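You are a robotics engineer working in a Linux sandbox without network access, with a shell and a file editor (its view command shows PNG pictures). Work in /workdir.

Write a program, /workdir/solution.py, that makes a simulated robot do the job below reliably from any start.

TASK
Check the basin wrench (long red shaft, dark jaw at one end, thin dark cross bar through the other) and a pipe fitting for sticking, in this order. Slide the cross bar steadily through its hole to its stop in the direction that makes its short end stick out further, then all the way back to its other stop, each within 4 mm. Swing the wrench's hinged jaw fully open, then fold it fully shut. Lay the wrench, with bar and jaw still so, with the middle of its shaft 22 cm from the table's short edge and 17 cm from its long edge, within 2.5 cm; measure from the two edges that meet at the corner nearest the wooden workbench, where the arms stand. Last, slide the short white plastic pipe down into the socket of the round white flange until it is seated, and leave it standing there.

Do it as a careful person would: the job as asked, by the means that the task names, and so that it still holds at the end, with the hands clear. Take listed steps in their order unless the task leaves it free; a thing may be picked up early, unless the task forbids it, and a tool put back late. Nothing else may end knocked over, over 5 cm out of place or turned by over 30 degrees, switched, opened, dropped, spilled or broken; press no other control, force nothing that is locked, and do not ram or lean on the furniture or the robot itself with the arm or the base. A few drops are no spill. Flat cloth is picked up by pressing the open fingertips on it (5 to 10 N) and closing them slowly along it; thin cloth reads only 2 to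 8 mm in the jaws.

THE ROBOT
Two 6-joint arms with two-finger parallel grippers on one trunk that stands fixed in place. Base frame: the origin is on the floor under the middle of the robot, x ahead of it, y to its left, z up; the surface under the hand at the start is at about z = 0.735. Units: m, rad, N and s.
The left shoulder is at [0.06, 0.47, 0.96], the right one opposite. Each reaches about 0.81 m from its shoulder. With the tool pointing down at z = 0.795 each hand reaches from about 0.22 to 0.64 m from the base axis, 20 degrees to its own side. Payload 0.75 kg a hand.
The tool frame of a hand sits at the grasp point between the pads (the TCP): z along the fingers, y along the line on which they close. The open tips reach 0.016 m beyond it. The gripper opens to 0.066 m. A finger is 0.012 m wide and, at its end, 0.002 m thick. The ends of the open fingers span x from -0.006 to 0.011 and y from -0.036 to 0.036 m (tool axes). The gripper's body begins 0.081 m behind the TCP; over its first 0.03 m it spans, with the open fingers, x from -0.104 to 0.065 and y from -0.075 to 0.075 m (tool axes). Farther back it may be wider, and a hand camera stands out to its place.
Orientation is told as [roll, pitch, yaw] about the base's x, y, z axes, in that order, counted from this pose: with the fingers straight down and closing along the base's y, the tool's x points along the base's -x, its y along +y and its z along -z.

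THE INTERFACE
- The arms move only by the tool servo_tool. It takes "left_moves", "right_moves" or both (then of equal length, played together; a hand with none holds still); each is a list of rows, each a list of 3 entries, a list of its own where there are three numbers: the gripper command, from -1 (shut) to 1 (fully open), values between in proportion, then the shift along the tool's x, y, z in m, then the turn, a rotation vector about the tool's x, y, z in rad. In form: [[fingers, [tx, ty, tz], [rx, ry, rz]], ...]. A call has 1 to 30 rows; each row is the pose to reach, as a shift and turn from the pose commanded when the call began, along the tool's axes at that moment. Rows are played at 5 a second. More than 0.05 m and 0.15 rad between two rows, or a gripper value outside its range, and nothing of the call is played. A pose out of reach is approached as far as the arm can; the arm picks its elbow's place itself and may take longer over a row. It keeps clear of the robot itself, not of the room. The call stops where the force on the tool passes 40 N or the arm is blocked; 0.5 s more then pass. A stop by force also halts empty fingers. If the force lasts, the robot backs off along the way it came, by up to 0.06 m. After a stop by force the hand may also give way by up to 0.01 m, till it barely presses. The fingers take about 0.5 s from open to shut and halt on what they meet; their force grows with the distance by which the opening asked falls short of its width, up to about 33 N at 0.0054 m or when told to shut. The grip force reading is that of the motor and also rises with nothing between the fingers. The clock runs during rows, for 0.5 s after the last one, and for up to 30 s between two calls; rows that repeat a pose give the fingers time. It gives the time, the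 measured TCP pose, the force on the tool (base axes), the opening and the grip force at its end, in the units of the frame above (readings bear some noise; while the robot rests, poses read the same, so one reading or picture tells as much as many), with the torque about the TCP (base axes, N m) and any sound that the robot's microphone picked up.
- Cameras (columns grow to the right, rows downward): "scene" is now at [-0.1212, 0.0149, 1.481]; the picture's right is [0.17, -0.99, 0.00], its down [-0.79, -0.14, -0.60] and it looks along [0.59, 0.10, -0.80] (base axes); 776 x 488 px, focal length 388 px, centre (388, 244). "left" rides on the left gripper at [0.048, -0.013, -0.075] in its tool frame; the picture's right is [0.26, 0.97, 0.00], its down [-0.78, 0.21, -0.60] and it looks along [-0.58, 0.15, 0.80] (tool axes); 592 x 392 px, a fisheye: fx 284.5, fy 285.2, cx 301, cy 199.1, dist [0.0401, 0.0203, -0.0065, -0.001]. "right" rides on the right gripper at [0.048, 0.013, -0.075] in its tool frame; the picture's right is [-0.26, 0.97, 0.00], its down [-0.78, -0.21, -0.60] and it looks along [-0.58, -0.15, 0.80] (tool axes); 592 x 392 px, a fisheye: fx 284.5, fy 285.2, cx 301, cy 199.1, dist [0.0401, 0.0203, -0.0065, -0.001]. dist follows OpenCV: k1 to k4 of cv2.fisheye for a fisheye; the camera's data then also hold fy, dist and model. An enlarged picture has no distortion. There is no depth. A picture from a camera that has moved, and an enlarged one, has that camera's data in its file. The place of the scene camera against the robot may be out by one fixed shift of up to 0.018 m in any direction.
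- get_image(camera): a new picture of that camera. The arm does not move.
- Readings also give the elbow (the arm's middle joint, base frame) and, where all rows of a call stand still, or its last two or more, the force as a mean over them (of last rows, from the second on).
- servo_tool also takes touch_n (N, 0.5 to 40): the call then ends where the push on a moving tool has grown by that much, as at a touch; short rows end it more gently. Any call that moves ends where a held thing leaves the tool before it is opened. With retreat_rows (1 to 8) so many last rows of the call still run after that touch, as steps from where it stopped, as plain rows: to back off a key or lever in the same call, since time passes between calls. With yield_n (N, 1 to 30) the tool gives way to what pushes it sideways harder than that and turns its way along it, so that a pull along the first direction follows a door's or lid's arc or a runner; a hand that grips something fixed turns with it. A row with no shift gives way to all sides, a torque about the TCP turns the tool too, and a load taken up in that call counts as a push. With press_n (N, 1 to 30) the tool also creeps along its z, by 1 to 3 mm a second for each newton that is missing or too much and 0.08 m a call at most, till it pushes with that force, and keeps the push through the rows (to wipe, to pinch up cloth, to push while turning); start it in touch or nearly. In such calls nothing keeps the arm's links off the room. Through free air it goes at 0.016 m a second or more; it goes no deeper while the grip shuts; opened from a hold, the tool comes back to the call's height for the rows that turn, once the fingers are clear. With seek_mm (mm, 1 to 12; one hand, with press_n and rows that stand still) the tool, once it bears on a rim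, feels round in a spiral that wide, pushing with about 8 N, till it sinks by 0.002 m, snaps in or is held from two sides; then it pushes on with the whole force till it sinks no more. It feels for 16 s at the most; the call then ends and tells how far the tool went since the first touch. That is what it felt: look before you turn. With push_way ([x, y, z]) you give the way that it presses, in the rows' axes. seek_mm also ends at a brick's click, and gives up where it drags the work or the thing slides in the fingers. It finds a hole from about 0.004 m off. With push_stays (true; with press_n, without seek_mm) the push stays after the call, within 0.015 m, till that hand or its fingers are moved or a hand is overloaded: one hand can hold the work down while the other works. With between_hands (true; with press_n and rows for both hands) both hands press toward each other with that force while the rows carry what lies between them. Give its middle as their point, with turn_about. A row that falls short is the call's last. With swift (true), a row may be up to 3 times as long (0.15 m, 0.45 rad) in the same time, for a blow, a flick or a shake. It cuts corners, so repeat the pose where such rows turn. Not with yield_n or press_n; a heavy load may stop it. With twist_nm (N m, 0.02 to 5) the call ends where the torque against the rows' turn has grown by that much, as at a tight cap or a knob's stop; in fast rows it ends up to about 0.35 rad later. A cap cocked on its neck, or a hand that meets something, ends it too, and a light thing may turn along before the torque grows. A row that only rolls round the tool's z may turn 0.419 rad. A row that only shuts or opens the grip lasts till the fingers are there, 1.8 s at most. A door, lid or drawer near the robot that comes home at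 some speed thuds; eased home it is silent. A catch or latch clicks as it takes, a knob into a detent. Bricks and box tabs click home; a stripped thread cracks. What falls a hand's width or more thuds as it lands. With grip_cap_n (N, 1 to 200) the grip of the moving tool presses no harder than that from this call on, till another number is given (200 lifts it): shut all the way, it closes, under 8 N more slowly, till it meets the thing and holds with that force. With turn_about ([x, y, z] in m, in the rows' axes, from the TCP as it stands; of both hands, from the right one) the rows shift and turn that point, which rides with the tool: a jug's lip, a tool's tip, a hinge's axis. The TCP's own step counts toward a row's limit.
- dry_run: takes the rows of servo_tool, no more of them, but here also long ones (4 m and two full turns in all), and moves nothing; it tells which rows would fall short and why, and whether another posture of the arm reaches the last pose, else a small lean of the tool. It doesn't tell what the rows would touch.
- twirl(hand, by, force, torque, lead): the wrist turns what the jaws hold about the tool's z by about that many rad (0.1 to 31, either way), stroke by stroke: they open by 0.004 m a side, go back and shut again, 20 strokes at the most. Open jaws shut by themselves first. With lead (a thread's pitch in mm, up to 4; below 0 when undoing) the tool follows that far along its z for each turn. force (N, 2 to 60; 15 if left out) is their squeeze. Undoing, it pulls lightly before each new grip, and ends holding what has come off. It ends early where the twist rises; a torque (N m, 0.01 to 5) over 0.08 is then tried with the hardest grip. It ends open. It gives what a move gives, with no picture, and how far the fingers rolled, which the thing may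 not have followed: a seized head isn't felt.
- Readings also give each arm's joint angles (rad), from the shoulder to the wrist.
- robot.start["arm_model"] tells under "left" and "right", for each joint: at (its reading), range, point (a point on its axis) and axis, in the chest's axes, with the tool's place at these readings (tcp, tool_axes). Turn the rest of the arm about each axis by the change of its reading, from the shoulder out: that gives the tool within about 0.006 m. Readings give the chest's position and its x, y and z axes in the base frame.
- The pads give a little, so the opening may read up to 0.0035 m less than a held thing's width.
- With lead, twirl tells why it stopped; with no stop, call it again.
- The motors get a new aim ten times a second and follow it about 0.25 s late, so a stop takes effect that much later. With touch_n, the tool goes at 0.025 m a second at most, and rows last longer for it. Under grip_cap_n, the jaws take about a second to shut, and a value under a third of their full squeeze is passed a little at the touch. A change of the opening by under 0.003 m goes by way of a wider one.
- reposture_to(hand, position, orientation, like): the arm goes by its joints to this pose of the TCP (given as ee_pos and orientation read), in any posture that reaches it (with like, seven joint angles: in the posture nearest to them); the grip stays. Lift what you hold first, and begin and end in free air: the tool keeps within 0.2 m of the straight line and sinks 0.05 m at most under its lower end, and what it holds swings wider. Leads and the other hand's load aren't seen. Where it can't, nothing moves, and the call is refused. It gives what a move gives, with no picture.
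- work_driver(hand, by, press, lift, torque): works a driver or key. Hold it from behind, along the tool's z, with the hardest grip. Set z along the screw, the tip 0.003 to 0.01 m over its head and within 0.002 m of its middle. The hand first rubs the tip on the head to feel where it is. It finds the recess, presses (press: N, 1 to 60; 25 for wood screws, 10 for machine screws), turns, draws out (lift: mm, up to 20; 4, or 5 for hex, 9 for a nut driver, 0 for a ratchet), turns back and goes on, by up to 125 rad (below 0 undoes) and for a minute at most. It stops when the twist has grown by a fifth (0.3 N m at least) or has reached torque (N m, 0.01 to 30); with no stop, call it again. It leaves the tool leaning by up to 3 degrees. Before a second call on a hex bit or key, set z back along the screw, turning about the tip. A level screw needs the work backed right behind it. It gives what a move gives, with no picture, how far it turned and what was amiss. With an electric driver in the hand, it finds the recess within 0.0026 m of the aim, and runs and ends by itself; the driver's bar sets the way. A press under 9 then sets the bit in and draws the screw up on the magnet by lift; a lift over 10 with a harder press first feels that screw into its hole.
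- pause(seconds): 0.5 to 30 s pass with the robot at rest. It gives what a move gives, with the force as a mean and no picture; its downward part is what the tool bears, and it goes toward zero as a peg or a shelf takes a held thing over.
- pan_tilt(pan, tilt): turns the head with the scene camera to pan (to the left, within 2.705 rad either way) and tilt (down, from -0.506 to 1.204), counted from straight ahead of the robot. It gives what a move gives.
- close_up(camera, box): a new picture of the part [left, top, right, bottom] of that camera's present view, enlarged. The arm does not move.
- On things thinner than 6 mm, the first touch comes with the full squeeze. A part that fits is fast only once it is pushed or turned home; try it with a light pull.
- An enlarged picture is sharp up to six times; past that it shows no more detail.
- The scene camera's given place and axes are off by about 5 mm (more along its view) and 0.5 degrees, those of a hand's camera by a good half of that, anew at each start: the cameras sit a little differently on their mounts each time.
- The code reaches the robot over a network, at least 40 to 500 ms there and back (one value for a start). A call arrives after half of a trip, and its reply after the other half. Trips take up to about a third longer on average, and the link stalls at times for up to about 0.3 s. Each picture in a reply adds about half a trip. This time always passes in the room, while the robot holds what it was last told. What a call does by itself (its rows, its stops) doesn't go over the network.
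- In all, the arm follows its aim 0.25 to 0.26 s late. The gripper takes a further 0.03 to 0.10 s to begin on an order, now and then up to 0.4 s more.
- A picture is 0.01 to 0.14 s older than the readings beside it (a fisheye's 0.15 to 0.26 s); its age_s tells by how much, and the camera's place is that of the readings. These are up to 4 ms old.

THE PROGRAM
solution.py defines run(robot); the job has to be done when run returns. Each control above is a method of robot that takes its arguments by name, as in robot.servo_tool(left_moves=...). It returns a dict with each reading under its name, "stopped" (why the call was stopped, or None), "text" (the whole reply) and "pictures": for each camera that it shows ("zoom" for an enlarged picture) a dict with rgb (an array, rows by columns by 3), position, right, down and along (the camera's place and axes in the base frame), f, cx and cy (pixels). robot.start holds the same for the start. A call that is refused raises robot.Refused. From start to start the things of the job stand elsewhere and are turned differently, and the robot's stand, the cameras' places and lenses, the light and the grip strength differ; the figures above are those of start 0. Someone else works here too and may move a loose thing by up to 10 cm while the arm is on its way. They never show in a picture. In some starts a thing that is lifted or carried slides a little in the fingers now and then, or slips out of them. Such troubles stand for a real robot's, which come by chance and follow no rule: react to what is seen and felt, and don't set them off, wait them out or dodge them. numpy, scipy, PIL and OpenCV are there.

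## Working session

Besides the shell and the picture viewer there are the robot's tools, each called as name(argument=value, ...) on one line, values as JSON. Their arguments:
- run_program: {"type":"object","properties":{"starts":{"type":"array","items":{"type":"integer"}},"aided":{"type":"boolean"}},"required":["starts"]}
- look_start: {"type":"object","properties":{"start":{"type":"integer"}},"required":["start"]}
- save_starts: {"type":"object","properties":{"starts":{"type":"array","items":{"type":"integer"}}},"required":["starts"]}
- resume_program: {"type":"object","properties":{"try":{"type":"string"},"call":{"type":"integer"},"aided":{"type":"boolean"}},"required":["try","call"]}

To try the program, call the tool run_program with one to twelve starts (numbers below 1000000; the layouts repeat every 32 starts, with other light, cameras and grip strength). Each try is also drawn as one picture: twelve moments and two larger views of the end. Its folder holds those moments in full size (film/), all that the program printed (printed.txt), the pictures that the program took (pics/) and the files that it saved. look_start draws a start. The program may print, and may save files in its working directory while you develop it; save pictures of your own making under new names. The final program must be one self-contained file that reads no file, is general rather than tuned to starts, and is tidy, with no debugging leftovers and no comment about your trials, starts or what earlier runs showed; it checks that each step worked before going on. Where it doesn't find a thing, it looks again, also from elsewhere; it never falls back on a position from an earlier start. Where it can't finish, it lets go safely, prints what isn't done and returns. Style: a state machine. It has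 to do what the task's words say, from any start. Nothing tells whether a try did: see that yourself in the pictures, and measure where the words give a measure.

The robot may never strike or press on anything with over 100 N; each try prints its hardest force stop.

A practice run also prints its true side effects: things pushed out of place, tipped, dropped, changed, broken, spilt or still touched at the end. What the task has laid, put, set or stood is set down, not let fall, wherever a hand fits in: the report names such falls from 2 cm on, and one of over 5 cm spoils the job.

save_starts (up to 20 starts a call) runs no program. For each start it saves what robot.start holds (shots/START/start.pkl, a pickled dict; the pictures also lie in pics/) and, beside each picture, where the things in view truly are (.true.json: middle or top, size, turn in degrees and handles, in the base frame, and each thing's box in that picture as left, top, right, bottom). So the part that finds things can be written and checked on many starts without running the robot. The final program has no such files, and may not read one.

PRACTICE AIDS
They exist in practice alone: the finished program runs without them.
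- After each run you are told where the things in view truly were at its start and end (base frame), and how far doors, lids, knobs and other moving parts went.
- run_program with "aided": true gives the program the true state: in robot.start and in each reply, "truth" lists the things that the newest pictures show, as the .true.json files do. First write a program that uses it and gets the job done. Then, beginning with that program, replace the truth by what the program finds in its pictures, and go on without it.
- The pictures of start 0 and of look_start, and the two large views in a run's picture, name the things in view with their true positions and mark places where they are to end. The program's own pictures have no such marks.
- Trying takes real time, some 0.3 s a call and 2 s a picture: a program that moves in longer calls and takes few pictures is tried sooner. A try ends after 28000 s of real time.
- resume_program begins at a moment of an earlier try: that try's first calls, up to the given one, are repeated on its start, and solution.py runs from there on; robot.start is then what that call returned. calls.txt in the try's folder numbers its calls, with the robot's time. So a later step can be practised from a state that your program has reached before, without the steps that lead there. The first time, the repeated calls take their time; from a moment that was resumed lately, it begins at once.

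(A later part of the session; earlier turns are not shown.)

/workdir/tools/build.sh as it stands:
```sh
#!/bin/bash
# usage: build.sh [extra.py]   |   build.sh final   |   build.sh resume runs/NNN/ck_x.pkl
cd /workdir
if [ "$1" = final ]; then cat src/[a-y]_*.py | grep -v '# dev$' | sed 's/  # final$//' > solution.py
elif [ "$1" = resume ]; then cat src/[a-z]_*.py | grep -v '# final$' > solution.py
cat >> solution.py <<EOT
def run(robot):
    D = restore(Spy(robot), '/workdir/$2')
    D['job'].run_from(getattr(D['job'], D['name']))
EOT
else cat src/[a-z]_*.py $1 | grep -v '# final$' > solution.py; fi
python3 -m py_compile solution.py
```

run_program(starts=[344,345,346,347,348,349,350,351,357,362,373,380])

```text
start 344: the program ran to its end; ended at 419 s after 196 calls; force stops 0; side effects: none; picture: runs/062_start344/film.png
truly, at the start (base frame, m): wrench cross bar middle [0.318, 0.072, 0.744], slid to 0.008 (shut 0.0, open 0.03); wrench jaw middle [0.537, 0.238, 0.746], turned to 0.1 degrees (shut 0.0, open 60.0); basin wrench middle [0.429, 0.143, 0.745], turned 46.0 degrees; white pipe stub middle [0.451, -0.12, 0.746], turned -146.0 degrees; socket flange middle [0.46, 0.031, 0.751], turned -84.0 degrees; bagged supply tube middle [0.379, 0.251, 0.745], turned 43.0 degrees; brad box middle [0.604, 0.317, 0.746], turned 108.0 degrees; solder spool middle [0.681, 0.29, 0.756], turned 5.0 degrees; large roller wheel middle [0.537, 0.104, 0.747], turned to 0.7 degrees (shut 0.0, open 360.0); rubber eraser block middle [0.552, -0.177, 0.747], turned 35.0 degrees; torpedo level middle [0.683, 0.198, 0.747], turned 136.0 degrees; square key middle [0.58, -0.175, 0.742], turned -56.0 degrees; dark nut middle [0.588, -0.166, 0.741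], turned 45.0 degrees; rubber stopper middle [0.574, -0.202, 0.746], turned 45.0 degrees; spline roller middle [0.625, 0.099, 0.747], turned -3.0 degrees; carpenter pencil middle [0.604, -0.139, 0.741], turned 27.0 degrees
truly, at the end (base frame, m): wrench cross bar middle [0.318, -0.052, 0.744], slid to 0.0005 (shut 0.0, open 0.03); wrench jaw middle [0.498, 0.157, 0.746], turned to -0.0 degrees (shut 0.0, open 60.0); basin wrench middle [0.415, 0.039, 0.745], turned 60.0 degrees; folding table top [0.778, -0.141, 0.735], turned -45.0 degrees; white pipe stub middle [0.49, 0.034, 0.796], turned 102.0 degrees; socket flange middle [0.49, 0.034, 0.751], turned -83.0 degrees; bagged supply tube middle [0.378, 0.252, 0.745], turned 43.0 degrees
truly, parts that move: wrench cross bar slides from 0 (shut) to 30 (open) mm: 8 at the start, -0 to 30 on the way, 0.5 at the end; wrench jaw turns from 0 (shut) to 60 (open) degrees: 0.1 at the start, -0 to 60 on the way, -0 at the end; large roller wheel turns from 0 (shut) to 360 (open) degrees: 0.7 at the start, 0.7 to 0.7 on the way, 0.7 at the end; small roller wheel turns from 0 (shut) to 360 (open) degrees: 0.4 at the start, 0.4 to 0.4 on the way, 0.4 at the end; left tool box latch turns from 0 (shut) to 100 (open) degrees: 84 at the start, 84 to 84 on the way, 84 at the end
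The job is done.

start 345: the program ran to its end; ended at 367 s after 157 calls; force stops 0; side effects: none; picture: runs/062_start345/film.png
truly, at the start (base frame, m): wrench cross bar middle [0.267, 0.055, 0.744], slid to 0.008 (shut 0.0, open 0.03); wrench jaw middle [0.486, 0.222, 0.746], turned to 0.2 degrees (shut 0.0, open 60.0); basin wrench middle [0.377, 0.127, 0.745], turned 46.0 degrees; white pipe stub middle [0.403, -0.055, 0.746], turned 77.0 degrees; socket flange middle [0.511, 0.026, 0.751], turned -45.0 degrees; bagged supply tube middle [0.379, 0.251, 0.745], turned 43.0 degrees; brad box middle [0.604, 0.317, 0.746], turned 108.0 degrees; solder spool middle [0.681, 0.29, 0.756], turned 5.0 degrees; large roller wheel middle [0.537, 0.104, 0.747], turned to 0.7 degrees (shut 0.0, open 360.0); rubber stopper middle [0.574, -0.202, 0.746], turned 45.0 degrees; torpedo level middle [0.683, 0.198, 0.747], turned 136.0 degrees; steel coupler middle [0.604, -0.177, 0.744], turned 45.0 degrees; spline roller middle [0.625, 0.099, 0.747], turned -3.0 degrees; midget wrench pouch middle [0.622, 0.021, 0.738], turned 44.0 degrees; large socket middle [0.636, -0.143, 0.748], turned 45.0 degrees; large screwdriver middle [0.639, 0.158, 0.748], turned 153.0 degrees
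truly, at the end (base frame, m): wrench cross bar middle [0.306, -0.035, 0.744], slid to 0.0003 (shut 0.0, open 0.03); wrench jaw middle [0.512, 0.149, 0.746], turned to 0.0 degrees (shut 0.0, open 60.0); basin wrench middle [0.414, 0.043, 0.745], turned 53.0 degrees; folding table top [0.778, -0.141, 0.735], turned -45.0 degrees; white pipe stub middle [0.51, 0.028, 0.796], turned -60.0 degrees; socket flange middle [0.51, 0.028, 0.751], turned -46.0 degrees; bagged supply tube middle [0.379, 0.251, 0.745], turned 43.0 degrees
truly, parts that move: wrench cross bar slides from 0 (shut) to 30 (open) mm: 8 at the start, -0 to 30 on the way, 0.3 at the end; wrench jaw turns from 0 (shut) to 60 (open) degrees: 0.2 at the start, -0 to 60 on the way, 0 at the end; large roller wheel turns from 0 (shut) to 360 (open) degrees: 0.7 at the start, 0.7 to 0.7 on the way, 0.7 at the end; small roller wheel turns from 0 (shut) to 360 (open) degrees: 0.4 at the start, 0.4 to 0.4 on the way, 0.4 at the end; left tool box latch turns from 0 (shut) to 100 (open) degrees: 84 at the start, 84 to 84 on the way, 84 at the end
The job is done.

start 346: the program ran to its end; ended at 484 s after 210 calls; force stops 0; side effects: none; picture: runs/062_start346/film.png
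truly, at the start (base frame, m): wrench cross bar middle [0.27, -0.003, 0.744], slid to 0.008 (shut 0.0, open 0.03); wrench jaw middle [0.489, 0.164, 0.746], turned to 0.2 degrees (shut 0.0, open 60.0); basin wrench middle [0.381, 0.068, 0.745], turned 46.0 degrees; white pipe stub middle [0.4, -0.071, 0.746], turned -3.0 degrees; socket flange middle [0.481, 0.016, 0.751], turned 45.0 degrees; rubber eraser block middle [0.552, -0.177, 0.747], turned 35.0 degrees; square key middle [0.58, -0.175, 0.742], turned -56.0 degrees; rubber stopper middle [0.574, -0.202, 0.746], turned 45.0 degrees; dark nut middle [0.588, -0.166, 0.741], turned 45.0 degrees; brass slug middle [0.6, -0.157, 0.741], turned 45.0 degrees; carpenter pencil middle [0.604, -0.139, 0.741], turned 27.0 degrees; bagged supply tube middle [0.379, 0.251, 0.745], turned 43.0 degrees; steel coupler middle [0.604, -0.177, 0.744], turned 45.0 degrees; rubber washer middle [0.623, -0.156, 0.74], turned 45.0 degrees; large socket middle [0.636, -0.143, 0.748], turned 45.0 degrees; large roller wheel middle [0.537, 0.104, 0.747], turned to 0.7 degrees (shut 0.0, open 360.0)
truly, at the end (base frame, m): wrench cross bar middle [0.301, -0.027, 0.744], slid to 0.0 (shut 0.0, open 0.03); wrench jaw middle [0.508, 0.157, 0.746], turned to -0.0 degrees (shut 0.0, open 60.0); basin wrench middle [0.41, 0.051, 0.745], turned 53.0 degrees; folding table top [0.778, -0.141, 0.735], turned -45.0 degrees; white pipe stub middle [0.493, 0.028, 0.796], turned -67.0 degrees; socket flange middle [0.493, 0.027, 0.751], turned 44.0 degrees; bagged supply tube middle [0.379, 0.251, 0.745], turned 43.0 degrees
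truly, parts that move: wrench cross bar slides from 0 (shut) to 30 (open) mm: 8 at the start, -0 to 30 on the way, 0 at the end; wrench jaw turns from 0 (shut) to 60 (open) degrees: 0.2 at the start, -0 to 60 on the way, -0 at the end; large roller wheel turns from 0 (shut) to 360 (open) degrees: 0.7 at the start, 0.7 to 0.7 on the way, 0.7 at the end; small roller wheel turns from 0 (shut) to 360 (open) degrees: 0.4 at the start, 0.4 to 0.4 on the way, 0.4 at the end; left tool box latch turns from 0 (shut) to 100 (open) degrees: 84 at the start, 84 to 84 on the way, 84 at the end
Trouble: the basin wrench is not where it was
The job is done.

start 347: the program ran to its end; ended at 409 s after 177 calls; force stops 0; side effects: none; picture: runs/062_start347/film.png
truly, at the start (base frame, m): wrench cross bar middle [0.305, 0.022, 0.744], slid to 0.008 (shut 0.0, open 0.03); wrench jaw middle [0.524, 0.189, 0.746], turned to 0.2 degrees (shut 0.0, open 60.0); basin wrench middle [0.416, 0.094, 0.745], turned 46.0 degrees; white pipe stub middle [0.422, -0.142, 0.746], turned 41.0 degrees; socket flange middle [0.489, -0.041, 0.751], turned 138.0 degrees; bagged supply tube middle [0.379, 0.251, 0.745], turned 43.0 degrees; large roller wheel middle [0.537, 0.104, 0.747], turned to 0.7 degrees (shut 0.0, open 360.0); rubber stopper middle [0.574, -0.202, 0.746], turned 45.0 degrees; carpenter pencil middle [0.604, -0.139, 0.741], turned 27.0 degrees; steel coupler middle [0.604, -0.177, 0.744], turned 45.0 degrees; midget wrench pouch middle [0.622, 0.021, 0.738], turned 44.0 degrees; large socket middle [0.636, -0.143, 0.748], turned 45.0 degrees; brad box middle [0.604, 0.317, 0.746], turned 108.0 degrees; spline roller middle [0.625, 0.099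, 0.747], turned -3.0 degrees; solder spool middle [0.681, 0.29, 0.756], turned 5.0 degrees; torpedo level middle [0.683, 0.198, 0.747], turned 136.0 degrees
truly, at the end (base frame, m): wrench cross bar middle [0.321, -0.053, 0.744], slid to 0.0006 (shut 0.0, open 0.03); wrench jaw middle [0.501, 0.157, 0.746], turned to 0.0 degrees (shut 0.0, open 60.0); basin wrench middle [0.418, 0.039, 0.745], turned 60.0 degrees; white pipe stub middle [0.491, -0.037, 0.796], turned -81.0 degrees; socket flange middle [0.491, -0.037, 0.751], turned 137.0 degrees; bagged supply tube middle [0.379, 0.251, 0.745], turned 43.0 degrees
truly, parts that move: wrench cross bar slides from 0 (shut) to 30 (open) mm: 8 at the start, -0 to 30 on the way, 0.6 at the end; wrench jaw turns from 0 (shut) to 60 (open) degrees: 0.2 at the start, -0 to 60 on the way, 0 at the end; large roller wheel turns from 0 (shut) to 360 (open) degrees: 0.7 at the start, 0.7 to 0.7 on the way, 0.7 at the end; small roller wheel turns from 0 (shut) to 360 (open) degrees: 0.4 at the start, 0.4 to 0.4 on the way, 0.4 at the end; left tool box latch turns from 0 (shut) to 100 (open) degrees: 84 at the start, 84 to 84 on the way, 84 at the end
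The job is done.

start 348: the program ran to its end; ended at 283 s after 138 calls; force stops 0; side effects: none; picture: runs/062_start348/film.png
truly, at the start (base frame, m): wrench cross bar middle [0.298, 0.47, 0.744], slid to 0.008 (shut 0.0, open 0.03); wrench jaw middle [0.571, 0.433, 0.746], turned to 0.2 degrees (shut 0.0, open 60.0); basin wrench middle [0.427, 0.442, 0.745], turned 1.0 degrees; folding table top [0.55, -0.05, 0.735], turned -90.0 degrees; white pipe stub middle [0.297, 0.299, 0.746], turned -49.0 degrees; socket flange middle [0.461, 0.283, 0.751], turned -166.0 degrees; rubber stopper middle [0.363, 0.051, 0.746], turned 0.0 degrees; rubber eraser block middle [0.365, 0.084, 0.747], turned -10.0 degrees; steel coupler middle [0.402, 0.048, 0.744], turned 0.0 degrees; green cap middle [0.374, -0.069, 0.744], turned 0.0 degrees; square key middle [0.386, 0.066, 0.742], turned -101.0 degrees; left tool box latch middle [0.307, -0.235, 0.924], turned to 84.0 degrees (shut 0.0, open 100.0); wooden dowel middle [0.392, -0.041, 0.741], turned -2.0 degrees; dark nut middle [0.398, 0.067, 0.741], turned 0.0 degrees; brass slug middle [0.414, 0.065, 0.741], turned 0.0 degrees; pocket screwdriver middle [0.433, -0.057, 0.744], turned -4.0 degrees
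truly, at the end (base frame, m): wrench cross bar middle [0.298, 0.382, 0.744], slid to 0.0 (shut 0.0, open 0.03); wrench jaw middle [0.572, 0.344, 0.746], turned to -0.0 degrees (shut 0.0, open 60.0); basin wrench middle [0.428, 0.349, 0.745], turned 3.0 degrees; folding table top [0.55, -0.05, 0.735], turned -90.0 degrees; white pipe stub middle [0.464, 0.278, 0.796], turned 87.0 degrees; socket flange middle [0.463, 0.278, 0.751], turned -164.0 degrees; right tool box latch middle [0.307, -0.531, 0.924], turned to 84.0 degrees (shut 0.0, open 100.0); braided connector middle [0.427, -0.444, 0.816], turned -90.0 degrees; copper pipe middle [0.449, -0.469, 0.803], turned 4.0 degrees; oil tin cap middle [0.441, -0.59, 0.787], turned 100.0 degrees; hand cleaner jar middle [0.485, -0.522, 0.791], turned 119.0 degrees; tool box middle [0.477, -0.383, 0.834], turned -90.0 degrees; cutting oil tin middle [0.477, -0.584, 0.787], turned 100.0 degrees; primer can cap middle [0.556, -0.495, 0.856], turned 0.0 degrees; ferrule pack middle [0.467, -0.424, 0.801], turned -102.0 degrees; closet bolt box middle [0.438, -0.542, 0.752], turned 0.0 degrees
truly, parts that move: wrench cross bar slides from 0 (shut) to 30 (open) mm: 8 at the start, -0 to 30 on the way, 0 at the end; wrench jaw turns from 0 (shut) to 60 (open) degrees: 0.2 at the start, -0 to 60 on the way, -0 at the end; left tool box latch turns from 0 (shut) to 100 (open) degrees: 84 at the start, 84 to 84 on the way, 84 at the end; right tool box latch turns from 0 (shut) to 100 (open) degrees: 84 at the start, 84 to 84 on the way, 84 at the end; large roller wheel turns from 0 (shut) to 360 (open) degrees: 0.7 at the start, 0.7 to 0.7 on the way, 0.7 at the end; small roller wheel turns from 0 (shut) to 360 (open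) degrees: 0.4 at the start, 0.4 to 0.4 on the way, 0.4 at the end
The job is done.

start 349: the program ran to its end; ended at 463 s after 192 calls; force stops 0; side effects: none; picture: runs/062_start349/film.png
truly, at the start (base frame, m): wrench cross bar middle [0.251, 0.031, 0.744], slid to 0.008 (shut 0.0, open 0.03); wrench jaw middle [0.47, 0.198, 0.746], turned to 0.2 degrees (shut 0.0, open 60.0); basin wrench middle [0.362, 0.103, 0.745], turned 46.0 degrees; white pipe stub middle [0.355, -0.075, 0.746], turned 178.0 degrees; socket flange middle [0.462, 0.016, 0.751], turned 108.0 degrees; bagged supply tube middle [0.379, 0.251, 0.745], turned 43.0 degrees; large roller wheel middle [0.537, 0.104, 0.747], turned to 0.7 degrees (shut 0.0, open 360.0); rubber eraser block middle [0.552, -0.177, 0.747], turned 35.0 degrees; brad box middle [0.604, 0.317, 0.746], turned 108.0 degrees; rubber stopper middle [0.574, -0.202, 0.746], turned 45.0 degrees; carpenter pencil middle [0.604, -0.139, 0.741], turned 27.0 degrees; spline roller middle [0.625, 0.099, 0.747], turned -3.0 degrees; steel coupler middle [0.604, -0.177, 0.744], turned 45.0 degrees
truly, at the end (base frame, m): wrench cross bar middle [0.304, -0.029, 0.744], slid to 0.0001 (shut 0.0, open 0.03); wrench jaw middle [0.509, 0.157, 0.746], turned to -0.0 degrees (shut 0.0, open 60.0); basin wrench middle [0.412, 0.05, 0.745], turned 53.0 degrees; folding table top [0.778, -0.141, 0.735], turned -45.0 degrees; white pipe stub middle [0.465, 0.015, 0.796], turned 103.0 degrees; socket flange middle [0.465, 0.015, 0.751], turned 108.0 degrees; bagged supply tube middle [0.379, 0.251, 0.745], turned 43.0 degrees
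truly, parts that move: wrench cross bar slides from 0 (shut) to 30 (open) mm: 8 at the start, -0 to 30 on the way, 0.1 at the end; wrench jaw turns from 0 (shut) to 60 (open) degrees: 0.2 at the start, 0 to 60 on the way, -0 at the end; large roller wheel turns from 0 (shut) to 360 (open) degrees: 0.7 at the start, 0.7 to 0.7 on the way, 0.7 at the end; small roller wheel turns from 0 (shut) to 360 (open) degrees: 0.4 at the start, 0.4 to 0.4 on the way, 0.4 at the end; left tool box latch turns from 0 (shut) to 100 (open) degrees: 84 at the start, 84 to 84 on the way, 84 at the end
Trouble: the white pipe is not where it was
The job is done.

start 350: the program ran to its end; ended at 379 s after 159 calls; force stops 0; side effects: none; picture: runs/062_start350/film.png
truly, at the start (base frame, m): wrench cross bar middle [0.245, 0.032, 0.744], slid to 0.008 (shut 0.0, open 0.03); wrench jaw middle [0.464, 0.199, 0.746], turned to 0.2 degrees (shut 0.0, open 60.0); basin wrench middle [0.355, 0.104, 0.745], turned 46.0 degrees; white pipe stub middle [0.382, -0.068, 0.746], turned 14.0 degrees; socket flange middle [0.476, 0.062, 0.751], turned -45.0 degrees; rubber eraser block middle [0.517, -0.142, 0.747], turned 35.0 degrees; bagged supply tube middle [0.344, 0.286, 0.745], turned 43.0 degrees; square key middle [0.544, -0.14, 0.742], turned -56.0 degrees; rubber stopper middle [0.539, -0.167, 0.746], turned 45.0 degrees; dark nut middle [0.552, -0.13, 0.741], turned 45.0 degrees; brass slug middle [0.565, -0.121, 0.741], turned 45.0 degrees; carpenter pencil middle [0.569, -0.104, 0.741], turned 27.0 degrees; steel coupler middle [0.569, -0.141, 0.744], turned 45.0 degrees; rubber washer middle [0.587, -0.12, 0.74], turned 45.0 degrees; large socket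 middle [0.601, -0.108, 0.748], turned 45.0 degrees; large roller wheel middle [0.501, 0.14, 0.747], turned to 0.7 degrees (shut 0.0, open 360.0)
truly, at the end (base frame, m): wrench cross bar middle [0.293, -0.027, 0.744], slid to 0.0 (shut 0.0, open 0.03); wrench jaw middle [0.451, 0.2, 0.746], turned to -0.0 degrees (shut 0.0, open 60.0); basin wrench middle [0.38, 0.074, 0.745], turned 66.0 degrees; white pipe stub middle [0.475, 0.064, 0.796], turned -75.0 degrees; socket flange middle [0.475, 0.064, 0.751], turned -44.0 degrees; bagged supply tube middle [0.344, 0.286, 0.745], turned 43.0 degrees; left tool box latch middle [0.701, -0.408, 0.924], turned to 84.0 degrees (shut 0.0, open 100.0)
truly, parts that move: wrench cross bar slides from 0 (shut) to 30 (open) mm: 8 at the start, -0 to 30 on the way, 0 at the end; wrench jaw turns from 0 (shut) to 60 (open) degrees: 0.2 at the start, -0 to 60 on the way, -0 at the end; large roller wheel turns from 0 (shut) to 360 (open) degrees: 0.7 at the start, 0.7 to 0.7 on the way, 0.7 at the end; left tool box latch turns from 0 (shut) to 100 (open) degrees: 84 at the start, 84 to 84 on the way, 84 at the end; small roller wheel turns from 0 (shut) to 360 (open) degrees: 0.4 at the start, 0.4 to 0.4 on the way, 0.4 at the end
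The job is done.

start 351: the program ran to its end; ended at 369 s after 156 calls; force stops 0; side effects: none; picture: runs/062_start351/film.png
truly, at the start (base frame, m): wrench cross bar middle [0.284, 0.058, 0.744], slid to 0.008 (shut 0.0, open 0.03); wrench jaw middle [0.503, 0.224, 0.746], turned to 0.2 degrees (shut 0.0, open 60.0); basin wrench middle [0.395, 0.129, 0.745], turned 46.0 degrees; white pipe stub middle [0.494, -0.069, 0.746], turned -35.0 degrees; socket flange middle [0.511, 0.026, 0.751], turned -45.0 degrees; bagged supply tube middle [0.379, 0.251, 0.745], turned 43.0 degrees; brad box middle [0.604, 0.317, 0.746], turned 108.0 degrees; large roller wheel middle [0.537, 0.104, 0.747], turned to 0.7 degrees (shut 0.0, open 360.0); rubber eraser block middle [0.552, -0.177, 0.747], turned 35.0 degrees; square key middle [0.58, -0.175, 0.742], turned -56.0 degrees; solder spool middle [0.681, 0.29, 0.756], turned 5.0 degrees; carpenter pencil middle [0.604, -0.139, 0.741], turned 27.0 degrees; spline roller middle [0.625, 0.099, 0.747], turned -3.0 degrees; midget wrench pouch middle [0.622, 0.021, 0.738], turned 44.0 degrees; rubber stopper middle [0.574, -0.202, 0.746], turned 45.0 degrees; brass slug middle [0.6, -0.157, 0.741], turned 45.0 degrees
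truly, at the end (base frame, m): wrench cross bar middle [0.315, -0.048, 0.744], slid to 0.0003 (shut 0.0, open 0.03); wrench jaw middle [0.501, 0.158, 0.746], turned to -0.0 degrees (shut 0.0, open 60.0); basin wrench middle [0.415, 0.042, 0.745], turned 59.0 degrees; white pipe stub middle [0.512, 0.026, 0.796], turned -152.0 degrees; socket flange middle [0.512, 0.026, 0.751], turned -44.0 degrees; bagged supply tube middle [0.379, 0.251, 0.745], turned 43.0 degrees
truly, parts that move: wrench cross bar slides from 0 (shut) to 30 (open) mm: 8 at the start, -0 to 30 on the way, 0.3 at the end; wrench jaw turns from 0 (shut) to 60 (open) degrees: 0.2 at the start, -0 to 60 on the way, -0 at the end; large roller wheel turns from 0 (shut) to 360 (open) degrees: 0.7 at the start, 0.7 to 0.7 on the way, 0.7 at the end; small roller wheel turns from 0 (shut) to 360 (open) degrees: 0.4 at the start, 0.4 to 0.4 on the way, 0.4 at the end
The job is done.

start 357: the program ran to its end; ended at 396 s after 185 calls; force stops 1, the hardest at 40 N; side effects: none; picture: runs/062_start357/film.png
truly, at the start (base frame, m): wrench cross bar middle [0.248, -0.08, 0.744], slid to 0.008 (shut 0.0, open 0.03); wrench jaw middle [0.521, -0.117, 0.746], turned to 0.2 degrees (shut 0.0, open 60.0); basin wrench middle [0.376, -0.108, 0.745], turned 1.0 degrees; folding table top [0.45, -0.6, 0.735], turned -90.0 degrees; white pipe stub middle [0.252, -0.333, 0.746], turned -4.0 degrees; socket flange middle [0.38, -0.293, 0.751], turned -90.0 degrees; large roller wheel middle [0.453, -0.256, 0.747], turned to 0.7 degrees (shut 0.0, open 360.0); midget wrench pouch middle [0.455, -0.375, 0.738], turned -1.0 degrees; spline roller middle [0.512, -0.322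, 0.747], turned -48.0 degrees; bagged supply tube middle [0.445, -0.041, 0.745], turned -2.0 degrees; amber screwdriver middle [0.399, -0.453, 0.751], turned -179.0 degrees; rubber eraser block middle [0.265, -0.466, 0.747], turned -10.0 degrees; carpenter pencil middle [0.329, -0.475, 0.741], turned -18.0 degrees; brass slug middle [0.314, -0.485, 0.741], turned 0.0 degrees; square key middle [0.286, -0.484, 0.742], turned -101.0 degrees; dark nut middle [0.298, -0.483, 0.741], turned 0.0 degrees
truly, at the end (base frame, m): wrench cross bar middle [0.192, -0.183, 0.744], slid to 0.0004 (shut 0.0, open 0.03); wrench jaw middle [0.467, -0.203, 0.746], turned to 0.0 degrees (shut 0.0, open 60.0); basin wrench middle [0.323, -0.207, 0.745], turned 6.0 degrees; folding table top [0.45, -0.6, 0.735], turned -90.0 degrees; white pipe stub middle [0.388, -0.287, 0.796], turned 76.0 degrees; socket flange middle [0.387, -0.287, 0.751], turned -87.0 degrees; left tool box latch middle [0.207, -0.784, 0.924], turned to 84.0 degrees (shut 0.0, open 100.0); steel coupler middle [0.302, -0.502, 0.744], turned 0.0 degrees; rubber stopper middle [0.263, -0.499, 0.746], turned 0.0 degrees; large socket middle [0.349, -0.501, 0.748], turned 0.0 degrees; wooden dowel middle [0.292, -0.591, 0.741], turned -2.0 degrees; pocket screwdriver middle [0.333, -0.607, 0.744], turned -4.0 degrees; rubber washer middle [0.33, -0.5, 0.74], turned 0.0 degrees; brass slug middle [0.314, -0.485, 0.741], turned 0.0 degrees; rubber eraser block middle [0.265, -0.466, 0.747], turned -10.0 degrees; square key middle [0.286, -0.484, 0.742], turned -101.0 degrees
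truly, parts that move: wrench cross bar slides from 0 (shut) to 30 (open) mm: 8 at the start, -0 to 30 on the way, 0.4 at the end; wrench jaw turns from 0 (shut) to 60 (open) degrees: 0.2 at the start, -0 to 60 on the way, 0 at the end; large roller wheel turns from 0 (shut) to 360 (open) degrees: 0.7 at the start, 0.7 to 0.7 on the way, 0.7 at the end; small roller wheel turns from 0 (shut) to 360 (open) degrees: 0.4 at the start, 0.4 to 0.4 on the way, 0.4 at the end; left tool box latch turns from 0 (shut) to 100 (open) degrees: 84 at the start, 84 to 84 on the way, 84 at the end
Trouble: the right arm was stopped: stopped in row 1 (right hand): the force on the tool passed its limit at 40 N (the readings are from after the stop); the commanded pose is now the measured one
The job is done.

start 362: the program ran to its end; ended at 480 s after 212 calls; force stops 0; side effects: none; picture: runs/062_start362/film.png
truly, at the start (base frame, m): wrench cross bar middle [0.323, 0.077, 0.744], slid to 0.008 (shut 0.0, open 0.03); wrench jaw middle [0.542, 0.244, 0.746], turned to 0.2 degrees (shut 0.0, open 60.0); basin wrench middle [0.433, 0.149, 0.745], turned 46.0 degrees; white pipe stub middle [0.3, -0.055, 0.746], turned -35.0 degrees; socket flange middle [0.451, -0.003, 0.751], turned 16.0 degrees; bagged supply tube middle [0.379, 0.251, 0.745], turned 43.0 degrees; brad box middle [0.604, 0.318, 0.746], turned 108.0 degrees; solder spool middle [0.681, 0.29, 0.756], turned 5.0 degrees; large roller wheel middle [0.536, 0.103, 0.747], turned to 0.8 degrees (shut 0.0, open 360.0); rubber eraser block middle [0.552, -0.177, 0.747], turned 35.0 degrees; torpedo level middle [0.683, 0.199, 0.747], turned 136.0 degrees; rubber stopper middle [0.574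, -0.202, 0.746], turned 45.0 degrees; midget wrench pouch middle [0.622, 0.021, 0.738], turned 44.0 degrees; spline roller middle [0.625, 0.099, 0.747], turned -3.0 degrees; steel coupler middle [0.604, -0.176, 0.744], turned 45.0 degrees; rubber washer middle [0.623, -0.155, 0.74], turned 45.0 degrees
truly, at the end (base frame, m): wrench cross bar middle [0.301, -0.038, 0.744], slid to 0.0004 (shut 0.0, open 0.03); wrench jaw middle [0.501, 0.153, 0.746], turned to -0.0 degrees (shut 0.0, open 60.0); basin wrench middle [0.407, 0.044, 0.745], turned 55.0 degrees; white pipe stub middle [0.453, -0.001, 0.796], turned -9.0 degrees; socket flange middle [0.453, -0.001, 0.751], turned 14.0 degrees; bagged supply tube middle [0.375, 0.253, 0.745], turned 41.0 degrees
truly, parts that move: wrench cross bar slides from 0 (shut) to 30 (open) mm: 8 at the start, -0 to 30 on the way, 0.4 at the end; wrench jaw turns from 0 (shut) to 60 (open) degrees: 0.2 at the start, -0 to 60 on the way, -0 at the end; large roller wheel turns from 0 (shut) to 360 (open) degrees: 0.8 at the start, 0.8 to 0.8 on the way, 0.8 at the end; small roller wheel turns from 0 (shut) to 360 (open) degrees: 0.1 at the start, 0.1 to 0.1 on the way, 0.1 at the end
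Trouble: the basin wrench is not where it was
Trouble: the left arm was stopped: stopped in row 11 (left hand): the held thing left the tool; the commanded pose is now the measured one
The job is done.

start 373: the program ran to its end; ended at 486 s after 192 calls; force stops 0; side effects: none; picture: runs/062_start373/film.png
truly, at the start (base frame, m): wrench cross bar middle [0.278, 0.013, 0.744], slid to 0.008 (shut 0.0, open 0.03); wrench jaw middle [0.497, 0.18, 0.746], turned to 0.2 degrees (shut 0.0, open 60.0); basin wrench middle [0.388, 0.085, 0.745], turned 46.0 degrees; white pipe stub middle [0.397, -0.049, 0.746], turned -57.0 degrees; socket flange middle [0.472, 0.022, 0.751], turned -38.0 degrees; bagged supply tube middle [0.379, 0.251, 0.745], turned 43.0 degrees; brad box middle [0.604, 0.317, 0.746], turned 108.0 degrees; solder spool middle [0.681, 0.29, 0.756], turned 5.0 degrees; large roller wheel middle [0.537, 0.104, 0.747], turned to 0.7 degrees (shut 0.0, open 360.0); torpedo level middle [0.683, 0.198, 0.747], turned 136.0 degrees; rubber stopper middle [0.574, -0.202, 0.746], turned 45.0 degrees; spline roller middle [0.625, 0.099, 0.747], turned -3.0 degrees; bagged drain plug middle [0.765, 0.209, 0.775], turned -45.0 degrees; steel coupler middle [0.604, -0.177, 0.744], turned 45.0 degrees; large screwdriver middle [0.639, 0.158, 0.748], turned 153.0 degrees; midget wrench pouch middle [0.622, 0.021, 0.738], turned 44.0 degrees
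truly, at the end (base frame, m): wrench cross bar middle [0.305, -0.031, 0.744], slid to 0.0 (shut 0.0, open 0.03); wrench jaw middle [0.512, 0.152, 0.746], turned to 1.6 degrees (shut 0.0, open 60.0); basin wrench middle [0.414, 0.046, 0.745], turned 52.0 degrees; folding table top [0.778, -0.141, 0.735], turned -45.0 degrees; white pipe stub middle [0.473, 0.02, 0.796], turned -102.0 degrees; socket flange middle [0.473, 0.02, 0.751], turned -39.0 degrees; bagged supply tube middle [0.379, 0.251, 0.745], turned 43.0 degrees
truly, parts that move: wrench cross bar slides from 0 (shut) to 30 (open) mm: 8 at the start, -0 to 30 on the way, 0 at the end; wrench jaw turns from 0 (shut) to 60 (open) degrees: 0.2 at the start, -0 to 60 on the way, 1.6 at the end; large roller wheel turns from 0 (shut) to 360 (open) degrees: 0.7 at the start, 0.7 to 0.7 on the way, 0.7 at the end; small roller wheel turns from 0 (shut) to 360 (open) degrees: 0.4 at the start, 0.4 to 0.4 on the way, 0.4 at the end
Trouble: the basin wrench is not where it was
The job is done.

start 380: the program ran to its end; ended at 365 s after 153 calls; force stops 0; side effects: none; picture: runs/062_start380/film.png
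truly, at the start (base frame, m): wrench cross bar middle [0.298, 0.47, 0.744], slid to 0.008 (shut 0.0, open 0.03); wrench jaw middle [0.571, 0.433, 0.746], turned to 0.2 degrees (shut 0.0, open 60.0); basin wrench middle [0.426, 0.442, 0.745], turned 1.0 degrees; folding table top [0.55, -0.05, 0.735], turned -90.0 degrees; white pipe stub middle [0.297, 0.299, 0.746], turned -49.0 degrees; socket flange middle [0.461, 0.283, 0.751], turned -166.0 degrees; rubber stopper middle [0.363, 0.051, 0.746], turned 0.0 degrees; rubber eraser block middle [0.365, 0.084, 0.747], turned -10.0 degrees; square key middle [0.386, 0.066, 0.742], turned -101.0 degrees; steel coupler middle [0.402, 0.048, 0.744], turned 0.0 degrees; dark nut middle [0.398, 0.067, 0.741], turned 0.0 degrees; brass slug middle [0.414, 0.065, 0.741], turned 0.0 degrees; wooden dowel middle [0.392, -0.041, 0.741], turned -2.0 degrees; green cap middle [0.374, -0.069, 0.744], turned 0.0 degrees; rubber washer middle [0.43, 0.05, 0.74], turned 0.0 degrees; carpenter pencil middle [0.429, 0.075, 0.741], turned -18.0 degrees
truly, at the end (base frame, m): wrench cross bar middle [0.335, 0.227, 0.744], slid to 0.0001 (shut 0.0, open 0.03); wrench jaw middle [0.473, 0.467, 0.746], turned to 1.2 degrees (shut 0.0, open 60.0); basin wrench middle [0.414, 0.335, 0.745], turned 71.0 degrees; folding table top [0.55, -0.05, 0.735], turned -90.0 degrees; white pipe stub middle [0.462, 0.28, 0.796], turned 83.0 degrees; socket flange middle [0.462, 0.28, 0.751], turned -168.0 degrees; right tool box latch middle [0.307, -0.53, 0.924], turned to 84.0 degrees (shut 0.0, open 100.0); braided connector middle [0.427, -0.444, 0.816], turned -90.0 degrees; copper pipe middle [0.449, -0.469, 0.803], turned 4.0 degrees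; oil tin cap middle [0.442, -0.59, 0.787], turned 100.0 degrees; hand cleaner jar middle [0.486, -0.522, 0.791], turned 119.0 degrees; tool box middle [0.477, -0.382, 0.834], turned -90.0 degrees; cutting oil tin middle [0.477, -0.584, 0.787], turned 100.0 degrees; ferrule pack middle [0.467, -0.424, 0.801], turned -102.0 degrees; primer can cap middle [0.556, -0.495, 0.856], turned 0.0 degrees; brass plug middle [0.461, -0.489, 0.77], turned 0.0 degrees
truly, parts that move: wrench cross bar slides from 0 (shut) to 30 (open) mm: 8 at the start, -0 to 30 on the way, 0.1 at the end; wrench jaw turns from 0 (shut) to 60 (open) degrees: 0.2 at the start, -0 to 60 on the way, 1.2 at the end; right tool box latch turns from 0 (shut) to 100 (open) degrees: 84 at the start, 84 to 84 on the way, 84 at the end; left tool box latch turns from 0 (shut) to 100 (open) degrees: 84 at the start, 84 to 84 on the way, 84 at the end; large roller wheel turns from 0 (shut) to 360 (open) degrees: 0.7 at the start, 0.7 to 0.7 on the way, 0.7 at the end; small roller wheel turns from 0 (shut) to 360 (open) degrees: 0.4 at the start, 0.4 to 0.4 on the way, 0.4 at the end
The job is done.
```

```bash
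cd /workdir; cat runs/062_start357/printed.txt; tail -50 runs/062_start357/calls.txt | cut -c1-200; ls runs/062_start357/film
```

```text
Trouble: the right arm was stopped: stopped in row 1 (right hand): the force on the tool passed its limit at 40 N (the readings are from after the stop); the commanded pose is now the measured one
The job is done.
136 302.7 s servo_tool
137 303.9 s servo_tool
138 305.2 s servo_tool
139 306.6 s servo_tool
140 308.2 s servo_tool
141 309.8 s servo_tool
142 310.8 s servo_tool
143 312.6 s servo_tool
144 314.0 s servo_tool
145 315.6 s servo_tool
146 316.6 s servo_tool
147 318.1 s servo_tool
148 319.9 s servo_tool
149 321.5 s servo_tool
150 321.6 s close_up
151 329.5 s servo_tool
152 331.4 s servo_tool
153 331.5 s close_up
154 333.9 s servo_tool
155 335.0 s servo_tool
156 336.4 s servo_tool
157 337.6 s servo_tool
158 338.8 s servo_tool
159 340.4 s servo_tool
160 342.4 s servo_tool
161 349.7 s servo_tool
162 351.9 s servo_tool
163 352.9 s servo_tool
164 353.0 s close_up
165 356.6 s servo_tool
166 357.8 s servo_tool
167 358.8 s servo_tool
168 359.8 s servo_tool
169 362.5 s servo_tool
170 365.2 s servo_tool
171 367.8 s servo_tool
172 370.4 s servo_tool
173 373.2 s servo_tool
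174 374.6 s servo_tool
175 377.2 s servo_tool
176 377.3 s close_up
177 378.7 s servo_tool
178 380.3 s servo_tool
179 382.1 s servo_tool
180 383.7 s servo_tool
181 385.4 s servo_tool
182 393.6 s servo_tool
183 396.0 s servo_tool
184 396.1 s close_up
185 396.3 s close_up
00_0s.png
01_19s.png
02_53s.png
03_79s.png
04_98s.png
05_118s.png
06_153s.png
07_187s.png
08_221s.png
09_266s.png
10_352s.png
11_396s.png
```

View /workdir/runs/062_start357/film.png

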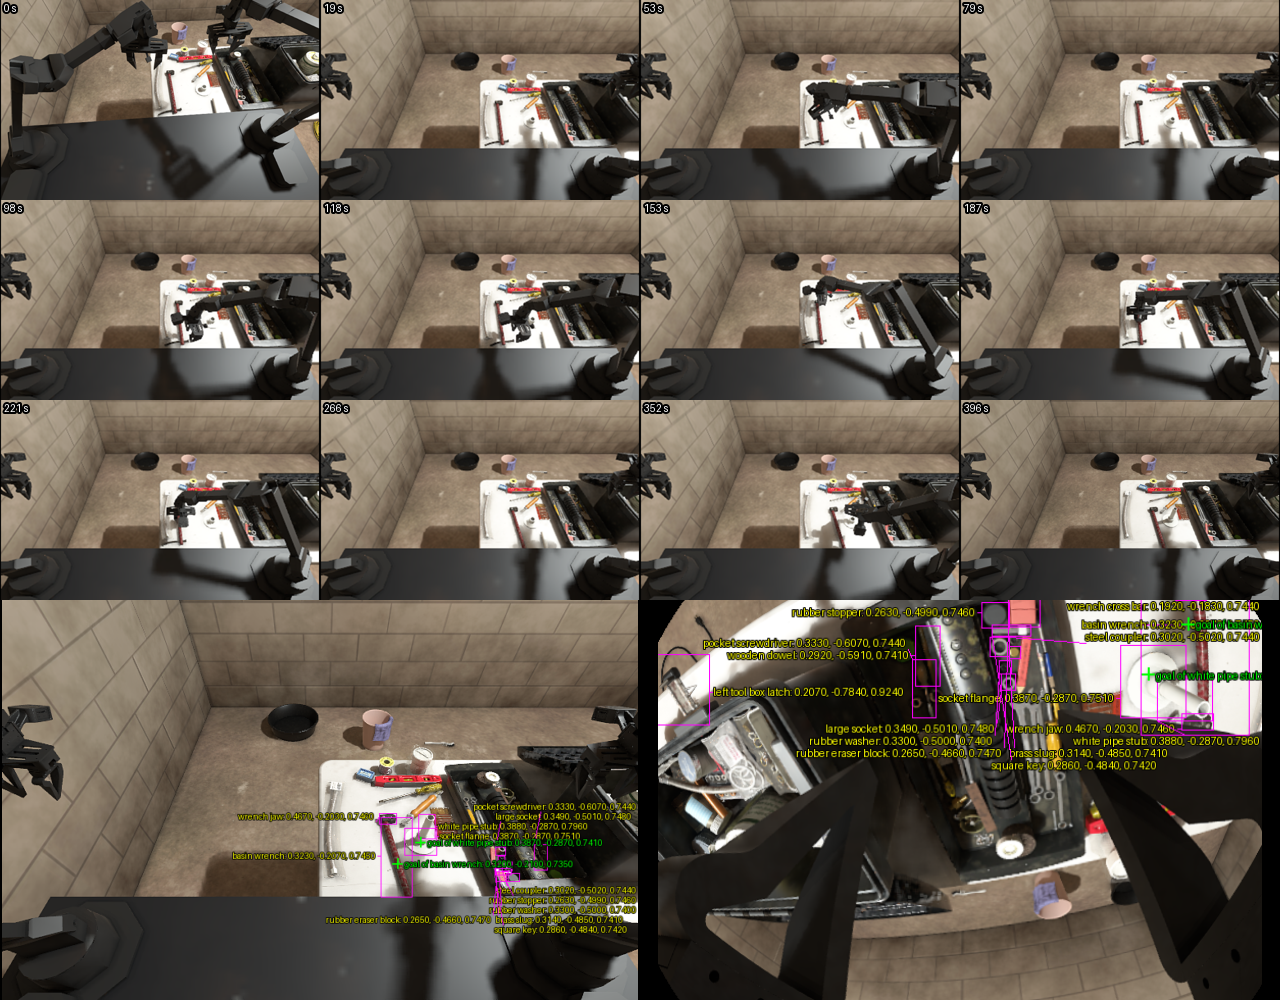

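```bash
cd /workdir; awk '{print $1,$2,$4}' runs/062_start357/calls.txt | sed -n '60,136p' | tr '\n' ';'; tools/build.sh
```

```text
60 137.2 servo_tool;61 139.0 servo_tool;62 140.6 servo_tool;63 140.6 close_up;64 144.4 servo_tool;65 144.5 close_up;66 146.9 servo_tool;67 148.1 servo_tool;68 149.4 servo_tool;69 150.6 servo_tool;70 151.8 servo_tool;71 153.4 servo_tool;72 158.8 servo_tool;73 158.9 close_up;74 159.3 close_up;75 165.8 servo_tool;76 166.8 servo_tool;77 168.4 servo_tool;78 170.2 servo_tool;79 172.0 servo_tool;80 172.1 close_up;81 177.6 servo_tool;82 177.7 close_up;83 180.2 servo_tool;84 181.3 servo_tool;85 182.7 servo_tool;86 184.1 servo_tool;87 185.5 servo_tool;88 186.4 servo_tool;89 187.4 servo_tool;90 189.0 servo_tool;91 190.8 servo_tool;92 192.3 servo_tool;93 197.1 servo_tool;94 197.2 close_up;95 197.3 close_up;96 197.5 close_up;97 197.7 close_up;98 198.8 close_up;99 199.1 close_up;100 208.1 servo_tool;101 211.3 servo_tool;102 211.4 close_up;103 213.6 servo_tool;104 214.9 servo_tool;105 216.3 servo_tool;106 217.7 servo_tool;107 218.9 servo_tool;108 220.5 servo_tool;109 222.1 servo_tool;110 223.1 servo_tool;111 226.3 servo_tool;112 227.7 servo_tool;113 229.3 servo_tool;114 230.2 servo_tool;115 231.8 servo_tool;116 233.6 servo_tool;117 235.2 servo_tool;118 235.3 close_up;119 243.2 servo_tool;120 246.3 servo_tool;121 246.4 close_up;122 253.1 servo_tool;123 253.2 close_up;124 258.2 servo_tool;125 258.3 close_up;126 265.8 servo_tool;127 265.9 close_up;128 266.0 close_up;129 266.2 close_up;130 266.4 close_up;131 267.5 close_up;132 267.8 close_up;133 299.3 servo_tool;134 299.4 close_up;135 301.5 servo_tool;136 302.7 servo_tool;
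```

run_program(starts=[357,389], aided=true)

```text
start 357: the program ran to its end; ended at 566 s after 216 calls; force stops 1, the hardest at 40 N; side effects: emery strip tipped; emery strip was pushed out of place; picture: runs/063_start357/film.png
truly, at the start (base frame, m): wrench cross bar middle [0.248, -0.08, 0.744], slid to 0.008 (shut 0.0, open 0.03); wrench jaw middle [0.521, -0.117, 0.746], turned to 0.2 degrees (shut 0.0, open 60.0); basin wrench middle [0.376, -0.108, 0.745], turned 1.0 degrees; folding table top [0.45, -0.6, 0.735], turned -90.0 degrees; white pipe stub middle [0.252, -0.333, 0.746], turned -4.0 degrees; socket flange middle [0.38, -0.293, 0.751], turned -90.0 degrees; large roller wheel middle [0.453, -0.256, 0.747], turned to 0.7 degrees (shut 0.0, open 360.0); midget wrench pouch middle [0.455, -0.375, 0.738], turned -1.0 degrees; spline roller middle [0.512, -0.322, 0.747], turned -48.0 degrees; bagged supply tube middle [0.445, -0.041, 0.745], turned -2.0 degrees; amber screwdriver middle [0.399, -0.453, 0.751], turned -179.0 degrees; rubber eraser block middle [0.265, -0.466, 0.747], turned -10.0 degrees; carpenter pencil middle [0.329, -0.475, 0.741], turned -18.0 degrees; brass slug middle [0.314, -0.485, 0.741], turned 0.0 degrees; square key middle [0.286, -0.484, 0.742], turned -101.0 degrees; dark nut middle [0.298, -0.483, 0.741], turned 0.0 degrees
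truly, at the end (base frame, m): wrench cross bar middle [0.199, -0.188, 0.744], slid to 0.0007 (shut 0.0, open 0.03); wrench jaw middle [0.475, -0.207, 0.746], turned to 0.0 degrees (shut 0.0, open 60.0); basin wrench middle [0.331, -0.211, 0.745], turned 7.0 degrees; folding table top [0.45, -0.6, 0.735], turned -90.0 degrees; white pipe stub middle [0.385, -0.283, 0.796], turned 18.0 degrees; socket flange middle [0.385, -0.283, 0.751], turned -86.0 degrees; left tool box latch middle [0.207, -0.784, 0.924], turned to 84.0 degrees (shut 0.0, open 100.0); steel coupler middle [0.304, -0.506, 0.744], turned 1.0 degrees; rubber stopper middle [0.264, -0.503, 0.746], turned 1.0 degrees; large socket middle [0.35, -0.504, 0.748], turned 1.0 degrees; rubber eraser block middle [0.266, -0.47, 0.747], turned -9.0 degrees; wooden dowel middle [0.294, -0.595, 0.741], turned -1.0 degrees; brass slug middle [0.315, -0.489, 0.741], turned 1.0 degrees; rubber washer middle [0.331, -0.504, 0.74], turned 1.0 degrees; square key middle [0.287, -0.487, 0.742], turned -100.0 degrees; dark nut middle [0.299, -0.486, 0.741], turned 1.0 degrees
truly, parts that move: wrench cross bar slides from 0 (shut) to 30 (open) mm: 8 at the start, -0 to 30 on the way, 0.7 at the end; wrench jaw turns from 0 (shut) to 60 (open) degrees: 0.2 at the start, -0 to 60 on the way, 0 at the end; large roller wheel turns from 0 (shut) to 360 (open) degrees: 0.7 at the start, 0.7 to 0.7 on the way, 0.7 at the end; small roller wheel turns from 0 (shut) to 360 (open) degrees: 0.4 at the start, 0.4 to 0.4 on the way, 0.4 at the end; left tool box latch turns from 0 (shut) to 100 (open) degrees: 84 at the start, 84 to 84 on the way, 84 at the end
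Trouble: the white pipe is not where it was
Trouble: the right arm was stopped: stopped in row 10 (right hand): the force on the tool passed its limit at 40 N (the readings are from after the stop); the commanded pose is now the measured one
The job is done.

start 389: the program ran to its end; ended at 393 s after 176 calls; force stops 0; side effects: none; picture: runs/063_start389/film.png
truly, at the start (base frame, m): wrench cross bar middle [0.248, -0.08, 0.744], slid to 0.008 (shut 0.0, open 0.03); wrench jaw middle [0.52, -0.117, 0.746], turned to 0.2 degrees (shut 0.0, open 60.0); basin wrench middle [0.376, -0.108, 0.745], turned 1.0 degrees; folding table top [0.45, -0.6, 0.735], turned -90.0 degrees; white pipe stub middle [0.252, -0.333, 0.746], turned -4.0 degrees; socket flange middle [0.38, -0.293, 0.751], turned -90.0 degrees; bagged supply tube middle [0.445, -0.041, 0.745], turned -2.0 degrees; amber screwdriver middle [0.399, -0.454, 0.751], turned -179.0 degrees; yellow pencil middle [0.412, -0.441, 0.744], turned -177.0 degrees; large socket middle [0.349, -0.501, 0.748], turned 0.0 degrees; flux brush middle [0.327, -0.445, 0.741], turned 3.0 degrees; carpenter pencil middle [0.329, -0.475, 0.741], turned -18.0 degrees; thin wrench middle [0.455, -0.479, 0.745], turned -4.0 degrees; brass slug middle [0.314, -0.485, 0.741], turned 0.0 degrees; tote tray middle [0.441, -0.544, 0.763], turned 3.0 degrees; rubber washer middle [0.33, -0.5, 0.74], turned 0.0 degrees
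truly, at the end (base frame, m): wrench cross bar middle [0.196, -0.186, 0.744], slid to 0.0002 (shut 0.0, open 0.03); wrench jaw middle [0.472, -0.21, 0.746], turned to 0.0 degrees (shut 0.0, open 60.0); basin wrench middle [0.328, -0.212, 0.745], turned 6.0 degrees; folding table top [0.45, -0.6, 0.735], turned -90.0 degrees; white pipe stub middle [0.383, -0.287, 0.796], turned 51.0 degrees; socket flange middle [0.383, -0.287, 0.751], turned -88.0 degrees; left tool box latch middle [0.207, -0.785, 0.924], turned to 84.0 degrees (shut 0.0, open 100.0); screw packet middle [0.319, -0.754, 0.825], turned 4.0 degrees; parts dish middle [0.322, -0.765, 0.83], turned 1.0 degrees; wooden dowel middle [0.292, -0.591, 0.741], turned -2.0 degrees; pocket screwdriver middle [0.333, -0.607, 0.744], turned -4.0 degrees; green cap middle [0.273, -0.619, 0.744], turned 0.0 degrees; rubber stopper middle [0.263, -0.499, 0.746], turned 0.0 degrees; steel coupler middle [0.302, -0.502, 0.744], turned 0.0 degrees; large socket middle [0.349, -0.501, 0.748], turned 0.0 degrees; steel ferrule middle [0.345, -0.596, 0.742], turned 0.0 degrees
truly, parts that move: wrench cross bar slides from 0 (shut) to 30 (open) mm: 8 at the start, -0 to 30 on the way, 0.2 at the end; wrench jaw turns from 0 (shut) to 60 (open) degrees: 0.2 at the start, -0 to 60 on the way, 0 at the end; left tool box latch turns from 0 (shut) to 100 (open) degrees: 84 at the start, 84 to 84 on the way, 84 at the end; large roller wheel turns from 0 (shut) to 360 (open) degrees: 0.7 at the start, 0.7 to 0.7 on the way, 0.7 at the end; small roller wheel turns from 0 (shut) to 360 (open) degrees: 0.4 at the start, 0.4 to 0.4 on the way, 0.4 at the end
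The job is done.
```

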